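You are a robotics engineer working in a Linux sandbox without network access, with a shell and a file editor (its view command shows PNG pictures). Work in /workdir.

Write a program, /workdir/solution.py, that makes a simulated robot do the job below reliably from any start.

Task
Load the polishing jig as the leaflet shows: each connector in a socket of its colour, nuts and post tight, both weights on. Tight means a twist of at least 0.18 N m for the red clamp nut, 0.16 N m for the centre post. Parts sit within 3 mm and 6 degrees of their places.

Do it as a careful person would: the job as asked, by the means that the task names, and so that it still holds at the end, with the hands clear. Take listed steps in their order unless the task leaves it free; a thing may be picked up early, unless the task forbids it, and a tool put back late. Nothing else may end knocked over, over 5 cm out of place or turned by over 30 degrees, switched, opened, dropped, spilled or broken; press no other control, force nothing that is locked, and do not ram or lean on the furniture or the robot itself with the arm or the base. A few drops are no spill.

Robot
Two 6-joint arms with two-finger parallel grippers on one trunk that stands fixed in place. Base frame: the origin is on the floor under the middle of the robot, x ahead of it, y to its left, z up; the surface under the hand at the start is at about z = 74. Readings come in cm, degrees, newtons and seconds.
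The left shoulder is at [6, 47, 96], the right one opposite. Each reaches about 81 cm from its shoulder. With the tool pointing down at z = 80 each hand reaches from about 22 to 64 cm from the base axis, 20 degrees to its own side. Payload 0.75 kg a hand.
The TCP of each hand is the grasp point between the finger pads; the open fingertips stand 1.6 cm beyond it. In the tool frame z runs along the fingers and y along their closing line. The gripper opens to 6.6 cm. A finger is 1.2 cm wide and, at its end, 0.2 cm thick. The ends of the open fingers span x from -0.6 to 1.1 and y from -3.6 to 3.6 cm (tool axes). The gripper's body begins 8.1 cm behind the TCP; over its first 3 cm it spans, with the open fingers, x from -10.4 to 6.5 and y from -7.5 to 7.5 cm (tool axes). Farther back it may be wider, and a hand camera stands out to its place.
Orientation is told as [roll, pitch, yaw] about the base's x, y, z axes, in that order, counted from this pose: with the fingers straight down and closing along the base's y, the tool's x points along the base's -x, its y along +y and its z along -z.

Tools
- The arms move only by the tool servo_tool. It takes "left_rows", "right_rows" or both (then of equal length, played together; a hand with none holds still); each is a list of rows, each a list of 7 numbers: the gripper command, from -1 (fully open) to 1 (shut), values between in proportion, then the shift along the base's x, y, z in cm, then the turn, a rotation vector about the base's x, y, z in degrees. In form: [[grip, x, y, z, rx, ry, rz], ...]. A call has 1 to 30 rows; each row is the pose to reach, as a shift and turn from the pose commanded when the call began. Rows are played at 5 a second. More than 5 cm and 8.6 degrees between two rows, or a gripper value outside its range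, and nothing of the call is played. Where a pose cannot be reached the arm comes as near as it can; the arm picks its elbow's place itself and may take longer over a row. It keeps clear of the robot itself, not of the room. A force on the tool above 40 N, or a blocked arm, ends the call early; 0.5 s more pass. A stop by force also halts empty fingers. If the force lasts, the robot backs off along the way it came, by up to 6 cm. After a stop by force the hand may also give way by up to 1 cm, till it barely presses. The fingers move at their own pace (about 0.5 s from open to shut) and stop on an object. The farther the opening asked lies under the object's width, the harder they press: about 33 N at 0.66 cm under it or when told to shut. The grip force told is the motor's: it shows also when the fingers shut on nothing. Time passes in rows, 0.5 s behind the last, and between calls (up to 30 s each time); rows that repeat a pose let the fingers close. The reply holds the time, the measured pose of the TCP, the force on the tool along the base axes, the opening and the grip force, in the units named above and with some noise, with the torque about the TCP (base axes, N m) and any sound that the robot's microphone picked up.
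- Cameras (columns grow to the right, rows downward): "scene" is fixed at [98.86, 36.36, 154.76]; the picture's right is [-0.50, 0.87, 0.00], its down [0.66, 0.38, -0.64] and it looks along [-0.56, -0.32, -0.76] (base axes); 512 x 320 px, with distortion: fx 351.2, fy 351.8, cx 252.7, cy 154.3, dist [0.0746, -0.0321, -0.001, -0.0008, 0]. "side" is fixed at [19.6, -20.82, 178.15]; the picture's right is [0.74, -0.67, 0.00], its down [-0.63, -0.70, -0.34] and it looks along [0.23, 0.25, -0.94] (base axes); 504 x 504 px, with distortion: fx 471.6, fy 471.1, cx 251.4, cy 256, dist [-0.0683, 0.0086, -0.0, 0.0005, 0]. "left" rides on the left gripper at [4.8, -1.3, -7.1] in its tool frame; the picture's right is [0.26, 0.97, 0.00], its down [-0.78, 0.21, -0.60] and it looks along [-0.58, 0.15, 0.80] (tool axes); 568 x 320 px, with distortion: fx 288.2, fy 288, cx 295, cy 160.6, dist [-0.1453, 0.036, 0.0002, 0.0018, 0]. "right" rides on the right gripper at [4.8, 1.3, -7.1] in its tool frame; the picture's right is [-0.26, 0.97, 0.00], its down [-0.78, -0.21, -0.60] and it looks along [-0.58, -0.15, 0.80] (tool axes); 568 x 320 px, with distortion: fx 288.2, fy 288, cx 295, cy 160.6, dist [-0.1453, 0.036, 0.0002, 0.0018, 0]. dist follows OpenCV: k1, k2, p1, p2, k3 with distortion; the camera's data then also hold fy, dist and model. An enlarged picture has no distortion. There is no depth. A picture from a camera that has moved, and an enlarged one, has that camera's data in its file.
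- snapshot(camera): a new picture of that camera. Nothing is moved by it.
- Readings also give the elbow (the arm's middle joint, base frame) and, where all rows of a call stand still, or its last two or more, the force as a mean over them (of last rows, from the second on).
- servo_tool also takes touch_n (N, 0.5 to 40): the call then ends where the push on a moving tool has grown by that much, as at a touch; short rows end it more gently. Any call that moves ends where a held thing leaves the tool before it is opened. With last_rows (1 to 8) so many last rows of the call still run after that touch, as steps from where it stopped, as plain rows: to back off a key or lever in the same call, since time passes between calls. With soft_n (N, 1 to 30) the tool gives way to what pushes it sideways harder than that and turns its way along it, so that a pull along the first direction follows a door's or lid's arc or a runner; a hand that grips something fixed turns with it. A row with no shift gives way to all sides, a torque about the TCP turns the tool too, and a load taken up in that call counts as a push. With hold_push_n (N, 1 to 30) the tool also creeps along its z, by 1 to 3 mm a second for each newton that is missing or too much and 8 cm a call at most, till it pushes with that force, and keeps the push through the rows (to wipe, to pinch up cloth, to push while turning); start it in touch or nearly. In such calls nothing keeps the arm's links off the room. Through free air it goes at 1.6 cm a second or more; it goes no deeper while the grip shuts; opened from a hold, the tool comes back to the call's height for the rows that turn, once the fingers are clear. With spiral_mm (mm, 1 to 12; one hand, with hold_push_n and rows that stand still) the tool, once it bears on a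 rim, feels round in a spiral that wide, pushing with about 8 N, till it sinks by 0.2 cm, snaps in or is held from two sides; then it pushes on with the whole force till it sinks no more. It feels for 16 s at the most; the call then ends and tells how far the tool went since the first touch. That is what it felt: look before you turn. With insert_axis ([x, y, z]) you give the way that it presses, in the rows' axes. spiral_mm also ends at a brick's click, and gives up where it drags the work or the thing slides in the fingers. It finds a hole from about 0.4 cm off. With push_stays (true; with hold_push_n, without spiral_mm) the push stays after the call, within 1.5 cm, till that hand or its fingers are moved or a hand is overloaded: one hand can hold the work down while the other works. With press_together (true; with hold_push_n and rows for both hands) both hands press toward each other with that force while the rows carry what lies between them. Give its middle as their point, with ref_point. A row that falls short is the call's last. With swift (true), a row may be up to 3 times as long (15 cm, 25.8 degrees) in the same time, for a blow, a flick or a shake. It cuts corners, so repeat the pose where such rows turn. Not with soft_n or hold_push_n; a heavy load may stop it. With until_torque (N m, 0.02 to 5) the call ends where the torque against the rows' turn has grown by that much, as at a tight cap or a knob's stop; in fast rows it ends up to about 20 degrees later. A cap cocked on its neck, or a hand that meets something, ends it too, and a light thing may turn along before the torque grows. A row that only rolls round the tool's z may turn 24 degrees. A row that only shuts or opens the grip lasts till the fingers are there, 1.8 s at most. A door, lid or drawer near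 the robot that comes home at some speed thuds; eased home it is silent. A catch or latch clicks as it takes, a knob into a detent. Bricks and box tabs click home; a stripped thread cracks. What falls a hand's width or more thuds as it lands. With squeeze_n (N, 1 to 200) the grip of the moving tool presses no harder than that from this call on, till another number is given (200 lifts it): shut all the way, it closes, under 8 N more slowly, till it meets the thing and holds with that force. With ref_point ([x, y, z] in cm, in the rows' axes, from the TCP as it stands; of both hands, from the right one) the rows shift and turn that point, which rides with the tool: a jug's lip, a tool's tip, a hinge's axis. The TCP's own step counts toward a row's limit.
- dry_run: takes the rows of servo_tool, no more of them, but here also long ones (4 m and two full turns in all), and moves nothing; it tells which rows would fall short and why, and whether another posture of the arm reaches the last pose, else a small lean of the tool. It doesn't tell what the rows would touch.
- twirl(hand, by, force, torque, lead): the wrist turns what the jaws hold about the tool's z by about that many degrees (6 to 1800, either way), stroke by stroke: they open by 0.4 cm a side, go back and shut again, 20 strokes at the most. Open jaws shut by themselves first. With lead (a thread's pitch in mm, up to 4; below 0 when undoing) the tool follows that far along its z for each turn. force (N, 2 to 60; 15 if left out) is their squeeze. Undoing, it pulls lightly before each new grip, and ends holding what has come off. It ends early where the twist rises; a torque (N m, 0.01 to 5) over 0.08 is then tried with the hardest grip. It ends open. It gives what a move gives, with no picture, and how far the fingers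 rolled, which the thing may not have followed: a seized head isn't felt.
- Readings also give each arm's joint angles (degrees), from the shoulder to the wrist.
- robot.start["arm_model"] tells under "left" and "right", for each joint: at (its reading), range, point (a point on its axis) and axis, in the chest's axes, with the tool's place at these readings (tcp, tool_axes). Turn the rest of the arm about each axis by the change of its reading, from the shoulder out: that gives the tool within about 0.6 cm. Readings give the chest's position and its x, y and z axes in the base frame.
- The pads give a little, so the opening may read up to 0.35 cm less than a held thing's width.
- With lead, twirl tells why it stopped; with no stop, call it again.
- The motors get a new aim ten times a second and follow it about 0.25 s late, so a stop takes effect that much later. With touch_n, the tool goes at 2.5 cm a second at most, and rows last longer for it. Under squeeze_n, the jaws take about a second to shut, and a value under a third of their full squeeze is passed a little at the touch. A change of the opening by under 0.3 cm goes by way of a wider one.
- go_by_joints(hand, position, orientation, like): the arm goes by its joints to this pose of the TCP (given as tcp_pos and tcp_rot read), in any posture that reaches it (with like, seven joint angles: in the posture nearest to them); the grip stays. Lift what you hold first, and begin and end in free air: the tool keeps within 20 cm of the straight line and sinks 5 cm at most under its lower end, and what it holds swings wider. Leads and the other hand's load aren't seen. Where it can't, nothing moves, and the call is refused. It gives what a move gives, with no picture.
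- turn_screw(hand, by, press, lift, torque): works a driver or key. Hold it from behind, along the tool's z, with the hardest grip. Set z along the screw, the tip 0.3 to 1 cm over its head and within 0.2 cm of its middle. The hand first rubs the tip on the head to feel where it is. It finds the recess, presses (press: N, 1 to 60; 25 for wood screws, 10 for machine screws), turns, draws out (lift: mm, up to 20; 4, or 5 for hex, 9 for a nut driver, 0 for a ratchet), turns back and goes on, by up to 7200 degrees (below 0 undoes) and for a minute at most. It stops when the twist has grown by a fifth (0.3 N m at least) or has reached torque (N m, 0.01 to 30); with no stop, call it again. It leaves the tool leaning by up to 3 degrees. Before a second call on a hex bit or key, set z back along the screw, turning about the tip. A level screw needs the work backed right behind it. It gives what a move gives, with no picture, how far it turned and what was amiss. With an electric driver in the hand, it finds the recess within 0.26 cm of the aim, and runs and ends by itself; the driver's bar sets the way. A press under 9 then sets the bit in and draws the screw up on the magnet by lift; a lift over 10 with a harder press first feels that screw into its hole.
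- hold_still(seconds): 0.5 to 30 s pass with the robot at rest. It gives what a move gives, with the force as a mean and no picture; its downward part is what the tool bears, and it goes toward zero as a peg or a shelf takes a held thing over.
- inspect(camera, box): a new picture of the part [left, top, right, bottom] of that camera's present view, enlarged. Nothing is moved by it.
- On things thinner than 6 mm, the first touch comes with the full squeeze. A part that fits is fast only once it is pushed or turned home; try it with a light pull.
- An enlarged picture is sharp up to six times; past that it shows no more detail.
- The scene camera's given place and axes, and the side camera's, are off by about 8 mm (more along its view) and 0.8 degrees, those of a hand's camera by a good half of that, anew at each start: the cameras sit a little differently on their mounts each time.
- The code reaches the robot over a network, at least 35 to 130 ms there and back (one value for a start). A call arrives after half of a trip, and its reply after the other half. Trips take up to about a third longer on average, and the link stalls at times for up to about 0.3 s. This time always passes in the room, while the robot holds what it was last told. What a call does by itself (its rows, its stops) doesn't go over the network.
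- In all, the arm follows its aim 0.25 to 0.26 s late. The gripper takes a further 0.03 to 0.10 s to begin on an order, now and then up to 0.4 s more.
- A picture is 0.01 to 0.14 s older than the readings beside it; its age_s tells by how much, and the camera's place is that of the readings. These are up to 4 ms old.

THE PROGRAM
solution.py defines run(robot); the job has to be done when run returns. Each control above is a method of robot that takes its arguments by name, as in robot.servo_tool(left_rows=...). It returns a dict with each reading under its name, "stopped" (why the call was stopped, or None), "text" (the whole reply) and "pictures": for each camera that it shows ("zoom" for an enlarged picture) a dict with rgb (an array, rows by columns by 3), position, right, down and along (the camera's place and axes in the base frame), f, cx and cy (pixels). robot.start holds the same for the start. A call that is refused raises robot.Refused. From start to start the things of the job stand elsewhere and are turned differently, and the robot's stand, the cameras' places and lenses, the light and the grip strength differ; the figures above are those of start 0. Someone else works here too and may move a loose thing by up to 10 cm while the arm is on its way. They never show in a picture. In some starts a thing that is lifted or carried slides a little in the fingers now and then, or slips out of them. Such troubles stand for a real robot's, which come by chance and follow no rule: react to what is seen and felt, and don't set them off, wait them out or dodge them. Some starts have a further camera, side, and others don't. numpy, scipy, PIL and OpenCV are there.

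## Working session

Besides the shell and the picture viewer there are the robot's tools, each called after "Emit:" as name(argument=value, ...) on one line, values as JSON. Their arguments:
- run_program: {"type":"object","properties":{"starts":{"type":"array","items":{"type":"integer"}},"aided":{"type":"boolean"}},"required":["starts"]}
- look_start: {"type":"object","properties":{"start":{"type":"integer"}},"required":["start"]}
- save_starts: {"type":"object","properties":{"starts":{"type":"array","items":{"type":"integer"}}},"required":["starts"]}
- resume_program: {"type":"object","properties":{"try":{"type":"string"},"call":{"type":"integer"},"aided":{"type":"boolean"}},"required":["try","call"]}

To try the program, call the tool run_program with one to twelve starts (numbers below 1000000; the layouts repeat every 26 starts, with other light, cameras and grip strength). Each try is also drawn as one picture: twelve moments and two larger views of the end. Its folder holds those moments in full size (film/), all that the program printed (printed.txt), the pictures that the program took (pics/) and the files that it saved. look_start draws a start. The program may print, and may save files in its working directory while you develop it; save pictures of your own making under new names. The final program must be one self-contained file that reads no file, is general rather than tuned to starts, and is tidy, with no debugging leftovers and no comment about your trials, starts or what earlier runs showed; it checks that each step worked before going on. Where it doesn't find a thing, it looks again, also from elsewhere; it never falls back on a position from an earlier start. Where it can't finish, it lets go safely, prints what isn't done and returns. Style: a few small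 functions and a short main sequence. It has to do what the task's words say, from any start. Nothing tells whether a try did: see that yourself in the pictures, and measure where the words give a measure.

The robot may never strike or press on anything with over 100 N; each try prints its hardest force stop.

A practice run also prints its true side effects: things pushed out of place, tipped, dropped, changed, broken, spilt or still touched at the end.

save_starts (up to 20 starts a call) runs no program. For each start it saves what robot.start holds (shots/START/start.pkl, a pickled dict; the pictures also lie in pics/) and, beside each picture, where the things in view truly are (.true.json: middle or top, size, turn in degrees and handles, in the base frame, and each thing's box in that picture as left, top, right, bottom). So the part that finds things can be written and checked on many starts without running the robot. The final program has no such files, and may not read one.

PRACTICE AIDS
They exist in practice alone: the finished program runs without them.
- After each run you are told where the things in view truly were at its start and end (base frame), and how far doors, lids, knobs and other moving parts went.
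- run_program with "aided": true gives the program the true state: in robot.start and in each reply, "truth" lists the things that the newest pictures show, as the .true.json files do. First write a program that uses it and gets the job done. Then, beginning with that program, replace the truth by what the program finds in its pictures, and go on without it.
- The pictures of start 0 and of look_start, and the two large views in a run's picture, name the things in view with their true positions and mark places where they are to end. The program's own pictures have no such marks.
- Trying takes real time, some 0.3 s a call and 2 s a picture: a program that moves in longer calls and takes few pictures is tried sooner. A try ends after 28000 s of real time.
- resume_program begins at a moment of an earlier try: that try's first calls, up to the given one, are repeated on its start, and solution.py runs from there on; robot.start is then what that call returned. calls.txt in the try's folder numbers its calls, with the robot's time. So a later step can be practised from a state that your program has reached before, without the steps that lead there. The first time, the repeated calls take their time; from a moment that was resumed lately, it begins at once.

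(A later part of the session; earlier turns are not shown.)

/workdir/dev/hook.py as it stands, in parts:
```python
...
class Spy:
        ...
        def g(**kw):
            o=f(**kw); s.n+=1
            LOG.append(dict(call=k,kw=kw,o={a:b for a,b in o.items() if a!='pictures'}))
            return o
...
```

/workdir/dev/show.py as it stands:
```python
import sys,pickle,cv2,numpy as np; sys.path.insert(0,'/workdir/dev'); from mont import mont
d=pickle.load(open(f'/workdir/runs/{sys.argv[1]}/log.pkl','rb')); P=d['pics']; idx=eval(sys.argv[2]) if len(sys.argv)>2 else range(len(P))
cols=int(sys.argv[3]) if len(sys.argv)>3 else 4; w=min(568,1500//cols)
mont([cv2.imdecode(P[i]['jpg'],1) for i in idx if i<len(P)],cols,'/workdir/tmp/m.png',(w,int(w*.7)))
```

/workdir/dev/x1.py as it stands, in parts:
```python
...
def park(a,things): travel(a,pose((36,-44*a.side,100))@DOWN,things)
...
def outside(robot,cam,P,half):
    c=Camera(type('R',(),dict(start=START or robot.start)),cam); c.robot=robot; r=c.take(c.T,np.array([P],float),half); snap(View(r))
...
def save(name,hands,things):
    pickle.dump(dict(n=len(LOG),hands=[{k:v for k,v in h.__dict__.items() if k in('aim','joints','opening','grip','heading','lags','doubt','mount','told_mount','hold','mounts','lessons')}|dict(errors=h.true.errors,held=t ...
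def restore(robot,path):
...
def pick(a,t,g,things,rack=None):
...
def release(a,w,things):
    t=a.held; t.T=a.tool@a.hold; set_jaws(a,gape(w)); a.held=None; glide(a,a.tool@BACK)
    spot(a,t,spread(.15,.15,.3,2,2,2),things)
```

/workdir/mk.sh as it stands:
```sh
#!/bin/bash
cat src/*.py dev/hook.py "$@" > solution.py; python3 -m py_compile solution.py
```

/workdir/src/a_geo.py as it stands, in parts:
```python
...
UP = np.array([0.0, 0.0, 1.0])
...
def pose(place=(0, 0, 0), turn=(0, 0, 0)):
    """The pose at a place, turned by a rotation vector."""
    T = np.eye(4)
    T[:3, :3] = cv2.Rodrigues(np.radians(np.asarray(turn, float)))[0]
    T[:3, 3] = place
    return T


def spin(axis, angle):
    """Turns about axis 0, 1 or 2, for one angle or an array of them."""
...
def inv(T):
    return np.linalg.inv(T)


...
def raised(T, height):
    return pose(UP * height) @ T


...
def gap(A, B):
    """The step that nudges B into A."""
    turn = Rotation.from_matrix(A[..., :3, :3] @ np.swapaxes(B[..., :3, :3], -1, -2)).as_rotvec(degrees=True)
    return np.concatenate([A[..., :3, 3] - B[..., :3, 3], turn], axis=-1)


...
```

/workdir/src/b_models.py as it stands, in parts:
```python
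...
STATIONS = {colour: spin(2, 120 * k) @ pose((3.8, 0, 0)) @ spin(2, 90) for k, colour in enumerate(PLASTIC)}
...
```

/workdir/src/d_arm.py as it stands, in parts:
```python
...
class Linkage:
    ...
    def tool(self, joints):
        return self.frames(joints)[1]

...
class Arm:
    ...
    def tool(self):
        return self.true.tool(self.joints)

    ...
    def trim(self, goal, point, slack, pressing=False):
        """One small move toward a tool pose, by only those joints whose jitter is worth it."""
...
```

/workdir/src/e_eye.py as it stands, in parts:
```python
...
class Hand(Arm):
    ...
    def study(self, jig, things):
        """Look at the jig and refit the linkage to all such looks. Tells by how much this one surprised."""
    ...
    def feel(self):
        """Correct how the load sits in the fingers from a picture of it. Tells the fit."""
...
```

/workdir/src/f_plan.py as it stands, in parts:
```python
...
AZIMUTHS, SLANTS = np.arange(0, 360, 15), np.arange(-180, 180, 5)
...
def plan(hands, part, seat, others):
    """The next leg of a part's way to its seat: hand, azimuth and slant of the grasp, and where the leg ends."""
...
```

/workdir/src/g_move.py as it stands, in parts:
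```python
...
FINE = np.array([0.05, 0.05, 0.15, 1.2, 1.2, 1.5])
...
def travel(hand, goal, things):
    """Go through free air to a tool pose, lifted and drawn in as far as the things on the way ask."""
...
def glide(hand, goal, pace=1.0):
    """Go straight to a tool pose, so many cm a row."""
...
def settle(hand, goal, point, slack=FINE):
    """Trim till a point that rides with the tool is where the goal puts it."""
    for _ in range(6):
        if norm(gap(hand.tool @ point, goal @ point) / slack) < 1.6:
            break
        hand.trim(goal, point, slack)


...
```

View /workdir/tmp/m.png

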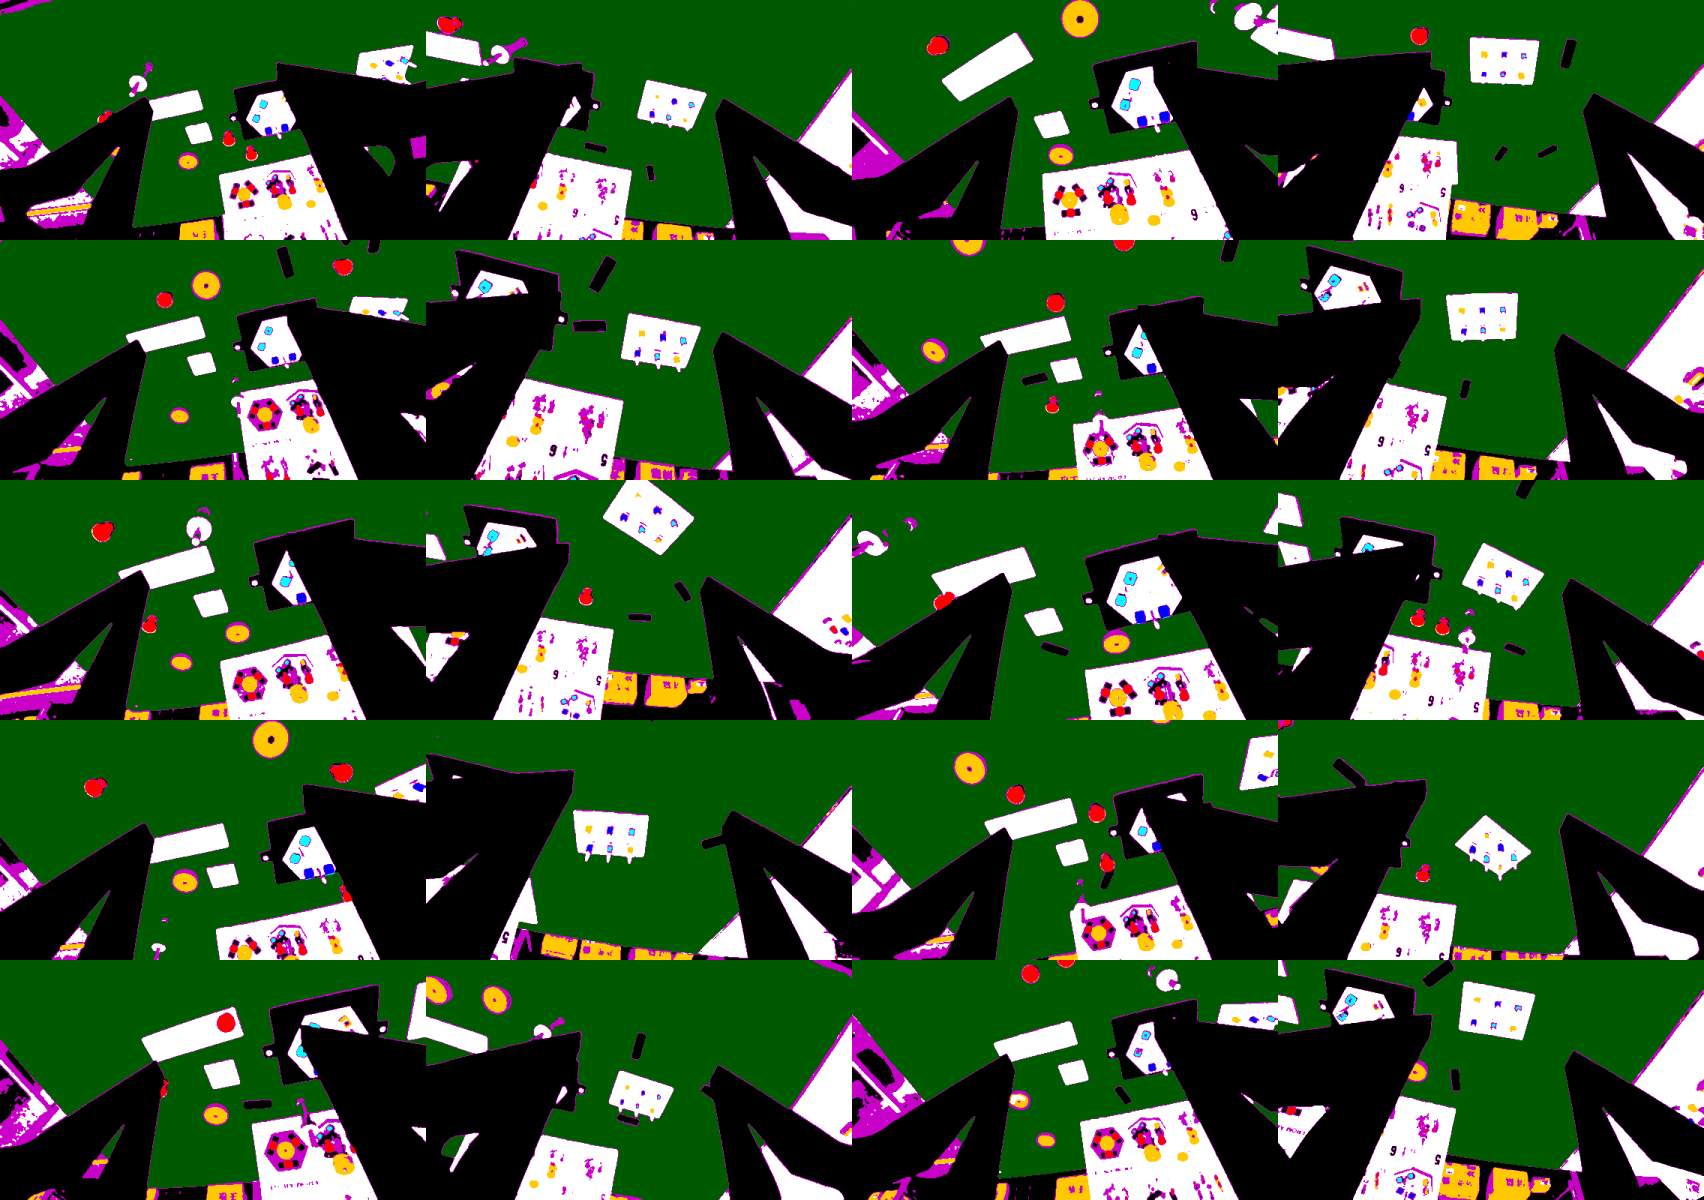

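```bash
cd /workdir && cat > dev/e15.py <<'E'
def tq(a): return np.array(a.reply[a.name+'_torque'])
def sink(a,goal,S):
    stalls=0; h=gap(a.tool@a.hold,goal@a.hold)[2]
    while stalls<2:
        a.trim(raised(goal,max(h-.35-.25*stalls,-.3-.2*stalls)),a.hold,FINE,pressing=True)
        e=gap(a.tool@a.hold,S)
        stalls=stalls+1 if h-e[2]<.1 else 0; h=e[2]
    return e
def probe(a,S,entry,offs):
    goal=lambda h,o=(0,0,0): raised(pose(o)@S@inv(a.hold),h)
    for o in offs:
        glide(a,raised(a.tool,.8),.6); f=a.feel(); glide(a,goal(entry+.3,o),.6); settle(a,goal(entry+.2,o),a.hold); e0=gap(a.tool@a.hold,S)
        print('peck',o,e0[:3],'->',sink(a,goal(0,o),S),f'{f.score:.2f}')
def run1(robot):
    hands,things=restore(robot,'/workdir/runs/021_start0/state_nut.pkl'); jig=things[0]; L,a=hands; p=a.held
    S=raised(jig.T@STATIONS['teal'],3.26); E=a.tool@a.hold; E=pose(S[:3,3])@spin(2,np.degrees(np.arctan2(E[1,0],E[0,0])))
    probe(a,E,.64,[(.45,0,0),(.3,0,0),(.2,0,0),(0,.3,0),(0,.2,0),(0,-.2,0),(-.2,0,0),(0,0,0)])
    release(a,2.56,things); save('nut',hands,things)
    p=next(t for t in things if t.kind=='post'); b,g,E=plan(hands,p,jig.T,[t for t in things if t is not p]); print('post',b.name,AZIMUTHS[g[0]],SLANTS[g[1]],E[:3,3])
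    if b is not a: park(a,things)
    a=b; pick(a,p,g,things)
    goal=lambda h: raised(E@inv(a.hold),h)
    travel(a,goal(7),things); a.study(jig,things); glide(a,goal(1.5)); save('posthover',hands,things)
    probe(a,E,.5,[(.5,0,0),(.3,0,0),(0,.3,0),(0,-.3,0),(-.3,0,0),(0,0,0)]); outside(robot,'scene',E[:3,3]+UP*4,6)
    save('post',hands,things)
E
./mk.sh dev/x1.py dev/e15.py
```

```text
(no output)
```

Emit:
resume_program(try="021_start0", call=375, aided=true)

```text
start 0: the program ran to its end; ended at 699 s after 139 calls; force stops 0; side effects: jig post is still touched; picture: runs/024_start0/film.png
truly, at the start (base frame, cm): blue stub connector middle [44.1, 27.7, 76.9], turned -92.0 degrees; blue stub connector middle [48.0, 24.0, 76.9], turned -92.0 degrees; clamp bar middle [26.8, 18.7, 74.4], turned -125.0 degrees; beige stub connector middle [44.0, 24.1, 76.9], turned -92.0 degrees; beige stub connector middle [48.2, 31.2, 76.9], turned -92.0 degrees; clamp bar middle [62.1, 34.4, 74.4], turned -115.0 degrees; teal stub connector middle [44.2, 31.3, 76.9], turned -92.0 degrees; teal stub connector middle [48.1, 27.6, 76.9], turned -92.0 degrees; clamp bar middle [59.2, 19.3, 74.4], turned 163.0 degrees; ring weight middle [61.5, -21.2, 74.7], turned -85.0 degrees; ring weight middle [53.3, -37.1, 74.7], turned 66.0 degrees; red clamp nut middle [61.9, -4.7, 75.4], turned 28.0 degrees; red clamp nut middle [43.1, -34.7, 75.4], turned -76.0 degrees; red clamp nut middle [55.7, -9.3, 75.4], turned -154.0 degrees; centre post middle [34.7, -21.3, 79.8], turned -75.0 degrees; connector rack middle [46.1, 27.7, 74.7], turned -92.0 degrees
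truly, at the end (base frame, cm): blue stub connector middle [54.8, 0.1, 78.5], turned 90.0 degrees; blue stub connector middle [54.8, 3.9, 78.5], turned -90.0 degrees; clamp bar middle [54.8, 1.9, 79.1], turned -91.0 degrees; beige stub connector middle [50.7, 6.2, 78.5], turned 29.0 degrees; beige stub connector middle [47.4, 4.3, 78.5], turned 30.0 degrees; clamp bar middle [49.1, 5.2, 79.1], turned -148.0 degrees; teal stub connector middle [50.7, -2.2, 78.5], turned -30.0 degrees; clamp bar middle [49.1, -1.3, 79.1], turned 149.0 degrees; ring weight middle [61.5, -21.2, 74.7], turned -85.0 degrees; ring weight middle [53.3, -37.1, 74.7], turned 66.0 degrees; red clamp nut middle [61.9, -4.7, 75.4], turned 28.0 degrees; red clamp nut middle [49.1, -1.3, 81.4], turned -171.0 degrees; red clamp nut middle [55.7, -9.3, 75.4], turned -154.0 degrees; centre post middle [51.2, 2.1, 82.6], turned -146.0 degrees; jig plate middle [51.0, 2.0, 77.5], turned -90.0 degrees; post rest middle [53.5, -16.0, 74.8], turned -90.0 degrees
 nut 0.90/258 [-0.    0.    0.    0.05 -0.02 -0.09]
peck (0.3, 0, 0) [0.33 0.   0.78] -> [ 0.47  0.21  0.59  0.06 -0.13  0.02] 0.90
    #2 c19 nut 0.90/258 [ 0.    0.   -0.    0.01 -0.02 -0.04]
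peck (0.2, 0, 0) [0.19 0.02 0.74] -> [ 0.3   0.1   0.59  0.1   0.17 -0.18] 0.90
    #3 c25 nut 0.91/258 [-0.    0.   -0.    0.05  0.05  0.05]
peck (0, 0.3, 0) [-0.01  0.37  0.87] -> [ 0.12  0.45  0.58  0.13 -0.05 -0.16] 0.91
    #4 c33 nut 0.91/257 [ 0.   -0.   -0.    0.    0.01  0.05]
peck (0, 0.2, 0) [0.01 0.14 0.96] -> [ 0.16  0.44  0.58  0.5  -0.46 -0.11] 0.91
    #5 c41 nut 0.91/258 [-0.    0.    0.    0.   -0.01 -0.06]
peck (0, -0.2, 0) [-0.03 -0.15  0.78] -> [ 0.06 -0.01  0.6   0.11 -0.36  0.05] 0.91
    #6 c48 nut 0.90/258 [-0.03 -0.   -0.09  0.    0.42 -0.2 ]
peck (-0.2, 0, 0) [-0.21 -0.    0.75] -> [-0.08  0.08  0.67  0.45  0.2   0.2 ] 0.90
    #7 c59 nut 0.86/251 [ 0.24  0.01 -0.06  0.09 -5.61  0.22]
peck (0, 0, 0) [-0.02  0.05  0.84] -> [ 0.05  0.02  0.48  0.13 -0.68 -0.05] 0.86
    #8 c69 nut 0.83/284 [-0.06  0.   -0.03 -0.11  1.11  0.  ]
CHECKPOINT nut 69
post right 195 30 [51.   2.  76.2]
    #9 c73 post 0.76/215 [ 0.08 -0.06  0.19  0.09  0.05 -0.03]
    #10 c75 post 0.76/233 [ 0.03  0.01  0.02  0.08  0.03 -0.  ]
  gripped 2.88 2.96 [ 0.04 -0.01  0.01  0.   -0.    0.1 ] [ 0.   -0.03  0.13 -0.35  0.14  0.28]
    #11 c82 post 0.85/247 [-0.    0.11  0.09  1.22  0.15  0.09]
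    #12 c85 JIG 0.96/105 [-0.01  0.04 -0.06 -0.06  0.1   0.14]
CHECKPOINT posthover 86
    #13 c88 post 0.79/241 [-0.17 -0.12  0.05 -0.87  1.26 -0.21]
peck (0.5, 0, 0) [0.47 0.04 0.78] -> [ 0.6   0.14  0.76  0.15 -0.44 -0.27] 0.79
    #14 c98 post 0.76/235 [-0.18 -0.17  0.02 -1.31  1.35 -0.17]
peck (0.3, 0, 0) [ 0.35 -0.01  0.75] -> [0.47 0.11 0.78 0.01 0.17 0.26] 0.76
    #15 c104 post 0.78/226 [-0.22 -0.2  -0.07 -1.8   2.12  0.33]
peck (0, 0.3, 0) [-0.    0.28  0.69] -> [0.16 0.48 0.73 0.56 0.01 0.33] 0.78
    #16 c111 post 0.77/226 [-0.01 -0.05  0.05 -0.28 -0.07 -0.12]
peck (0, -0.3, 0) [-0.16 -0.11  0.7 ] -> [-0.01 -0.08  0.71 -0.3  -0.51 -0.86] 0.77
    #17 c122 post 0.73/226 [-0.02  0.1  -0.01  0.89  0.02 -0.83]
    #18 c122 post 0.75/225 [-0.04  0.1  -0.01  0.87  0.04 -1.01]
peck (-0.3, 0, 0) [-0.24 -0.15  0.81] -> [-0.08  0.02  0.72  0.57  0.18  0.77] 0.73
    #19 c134 post 0.74/224 [ 0.   -0.03 -0.02 -0.26 -0.    0.12]
    #20 c134 post 0.74/223 [ 0.01 -0.03 -0.02 -0.26  0.    0.14]
peck (0, 0, 0) [-0.    0.    0.74] -> [0.1  0.12 0.73 0.02 0.23 0.22] 0.74
CHECKPOINT post 139
```

```bash
cd /workdir; cat runs/024_start0/printed.txt | cut -c1-200 | head -40;  python3 dev/show.py 024_start0 '[9,10,11,12,13,14,15,16,17,18,19,20]' 4
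```

```text
    #0 c2 nut 0.91/258 [ 0.02 -0.01 -0.01 -0.29 -0.13  0.09]
peck (0.45, 0, 0) [0.45 0.02 0.7 ] -> [ 0.6   0.23  0.59 -0.12  0.1  -0.59] 0.91
    #1 c9 nut 0.90/258 [-0.    0.    0.    0.05 -0.02 -0.09]
peck (0.3, 0, 0) [0.33 0.   0.78] -> [ 0.47  0.21  0.59  0.06 -0.13  0.02] 0.90
    #2 c19 nut 0.90/258 [ 0.    0.   -0.    0.01 -0.02 -0.04]
peck (0.2, 0, 0) [0.19 0.02 0.74] -> [ 0.3   0.1   0.59  0.1   0.17 -0.18] 0.90
    #3 c25 nut 0.91/258 [-0.    0.   -0.    0.05  0.05  0.05]
peck (0, 0.3, 0) [-0.01  0.37  0.87] -> [ 0.12  0.45  0.58  0.13 -0.05 -0.16] 0.91
    #4 c33 nut 0.91/257 [ 0.   -0.   -0.    0.    0.01  0.05]
peck (0, 0.2, 0) [0.01 0.14 0.96] -> [ 0.16  0.44  0.58  0.5  -0.46 -0.11] 0.91
    #5 c41 nut 0.91/258 [-0.    0.    0.    0.   -0.01 -0.06]
peck (0, -0.2, 0) [-0.03 -0.15  0.78] -> [ 0.06 -0.01  0.6   0.11 -0.36  0.05] 0.91
    #6 c48 nut 0.90/258 [-0.03 -0.   -0.09  0.    0.42 -0.2 ]
peck (-0.2, 0, 0) [-0.21 -0.    0.75] -> [-0.08  0.08  0.67  0.45  0.2   0.2 ] 0.90
    #7 c59 nut 0.86/251 [ 0.24  0.01 -0.06  0.09 -5.61  0.22]
peck (0, 0, 0) [-0.02  0.05  0.84] -> [ 0.05  0.02  0.48  0.13 -0.68 -0.05] 0.86
    #8 c69 nut 0.83/284 [-0.06  0.   -0.03 -0.11  1.11  0.  ]
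CHECKPOINT nut 69
post right 195 30 [51.   2.  76.2]
    #9 c73 post 0.76/215 [ 0.08 -0.06  0.19  0.09  0.05 -0.03]
    #10 c75 post 0.76/233 [ 0.03  0.01  0.02  0.08  0.03 -0.  ]
  gripped 2.88 2.96 [ 0.04 -0.01  0.01  0.   -0.    0.1 ] [ 0.   -0.03  0.13 -0.35  0.14  0.28]
    #11 c82 post 0.85/247 [-0.    0.11  0.09  1.22  0.15  0.09]
    #12 c85 JIG 0.96/105 [-0.01  0.04 -0.06 -0.06  0.1   0.14]
CHECKPOINT posthover 86
    #13 c88 post 0.79/241 [-0.17 -0.12  0.05 -0.87  1.26 -0.21]
peck (0.5, 0, 0) [0.47 0.04 0.78] -> [ 0.6   0.14  0.76  0.15 -0.44 -0.27] 0.79
    #14 c98 post 0.76/235 [-0.18 -0.17  0.02 -1.31  1.35 -0.17]
peck (0.3, 0, 0) [ 0.35 -0.01  0.75] -> [0.47 0.11 0.78 0.01 0.17 0.26] 0.76
    #15 c104 post 0.78/226 [-0.22 -0.2  -0.07 -1.8   2.12  0.33]
peck (0, 0.3, 0) [-0.    0.28  0.69] -> [0.16 0.48 0.73 0.56 0.01 0.33] 0.78
    #16 c111 post 0.77/226 [-0.01 -0.05  0.05 -0.28 -0.07 -0.12]
peck (0, -0.3, 0) [-0.16 -0.11  0.7 ] -> [-0.01 -0.08  0.71 -0.3  -0.51 -0.86] 0.77
    #17 c122 post 0.73/226 [-0.02  0.1  -0.01  0.89  0.02 -0.83]
    #18 c122 post 0.75/225 [-0.04  0.1  -0.01  0.87  0.04 -1.01]
peck (-0.3, 0, 0) [-0.24 -0.15  0.81] -> [-0.08  0.02  0.72  0.57  0.18  0.77] 0.73
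    #19 c134 post 0.74/224 [ 0.   -0.03 -0.02 -0.26 -0.    0.12]
    #20 c134 post 0.74/223 [ 0.01 -0.03 -0.02 -0.26  0.    0.14]
peck (0, 0, 0) [-0.    0.    0.74] -> [0.1  0.12 0.73 0.02 0.23 0.22] 0.74
CHECKPOINT post 139
```

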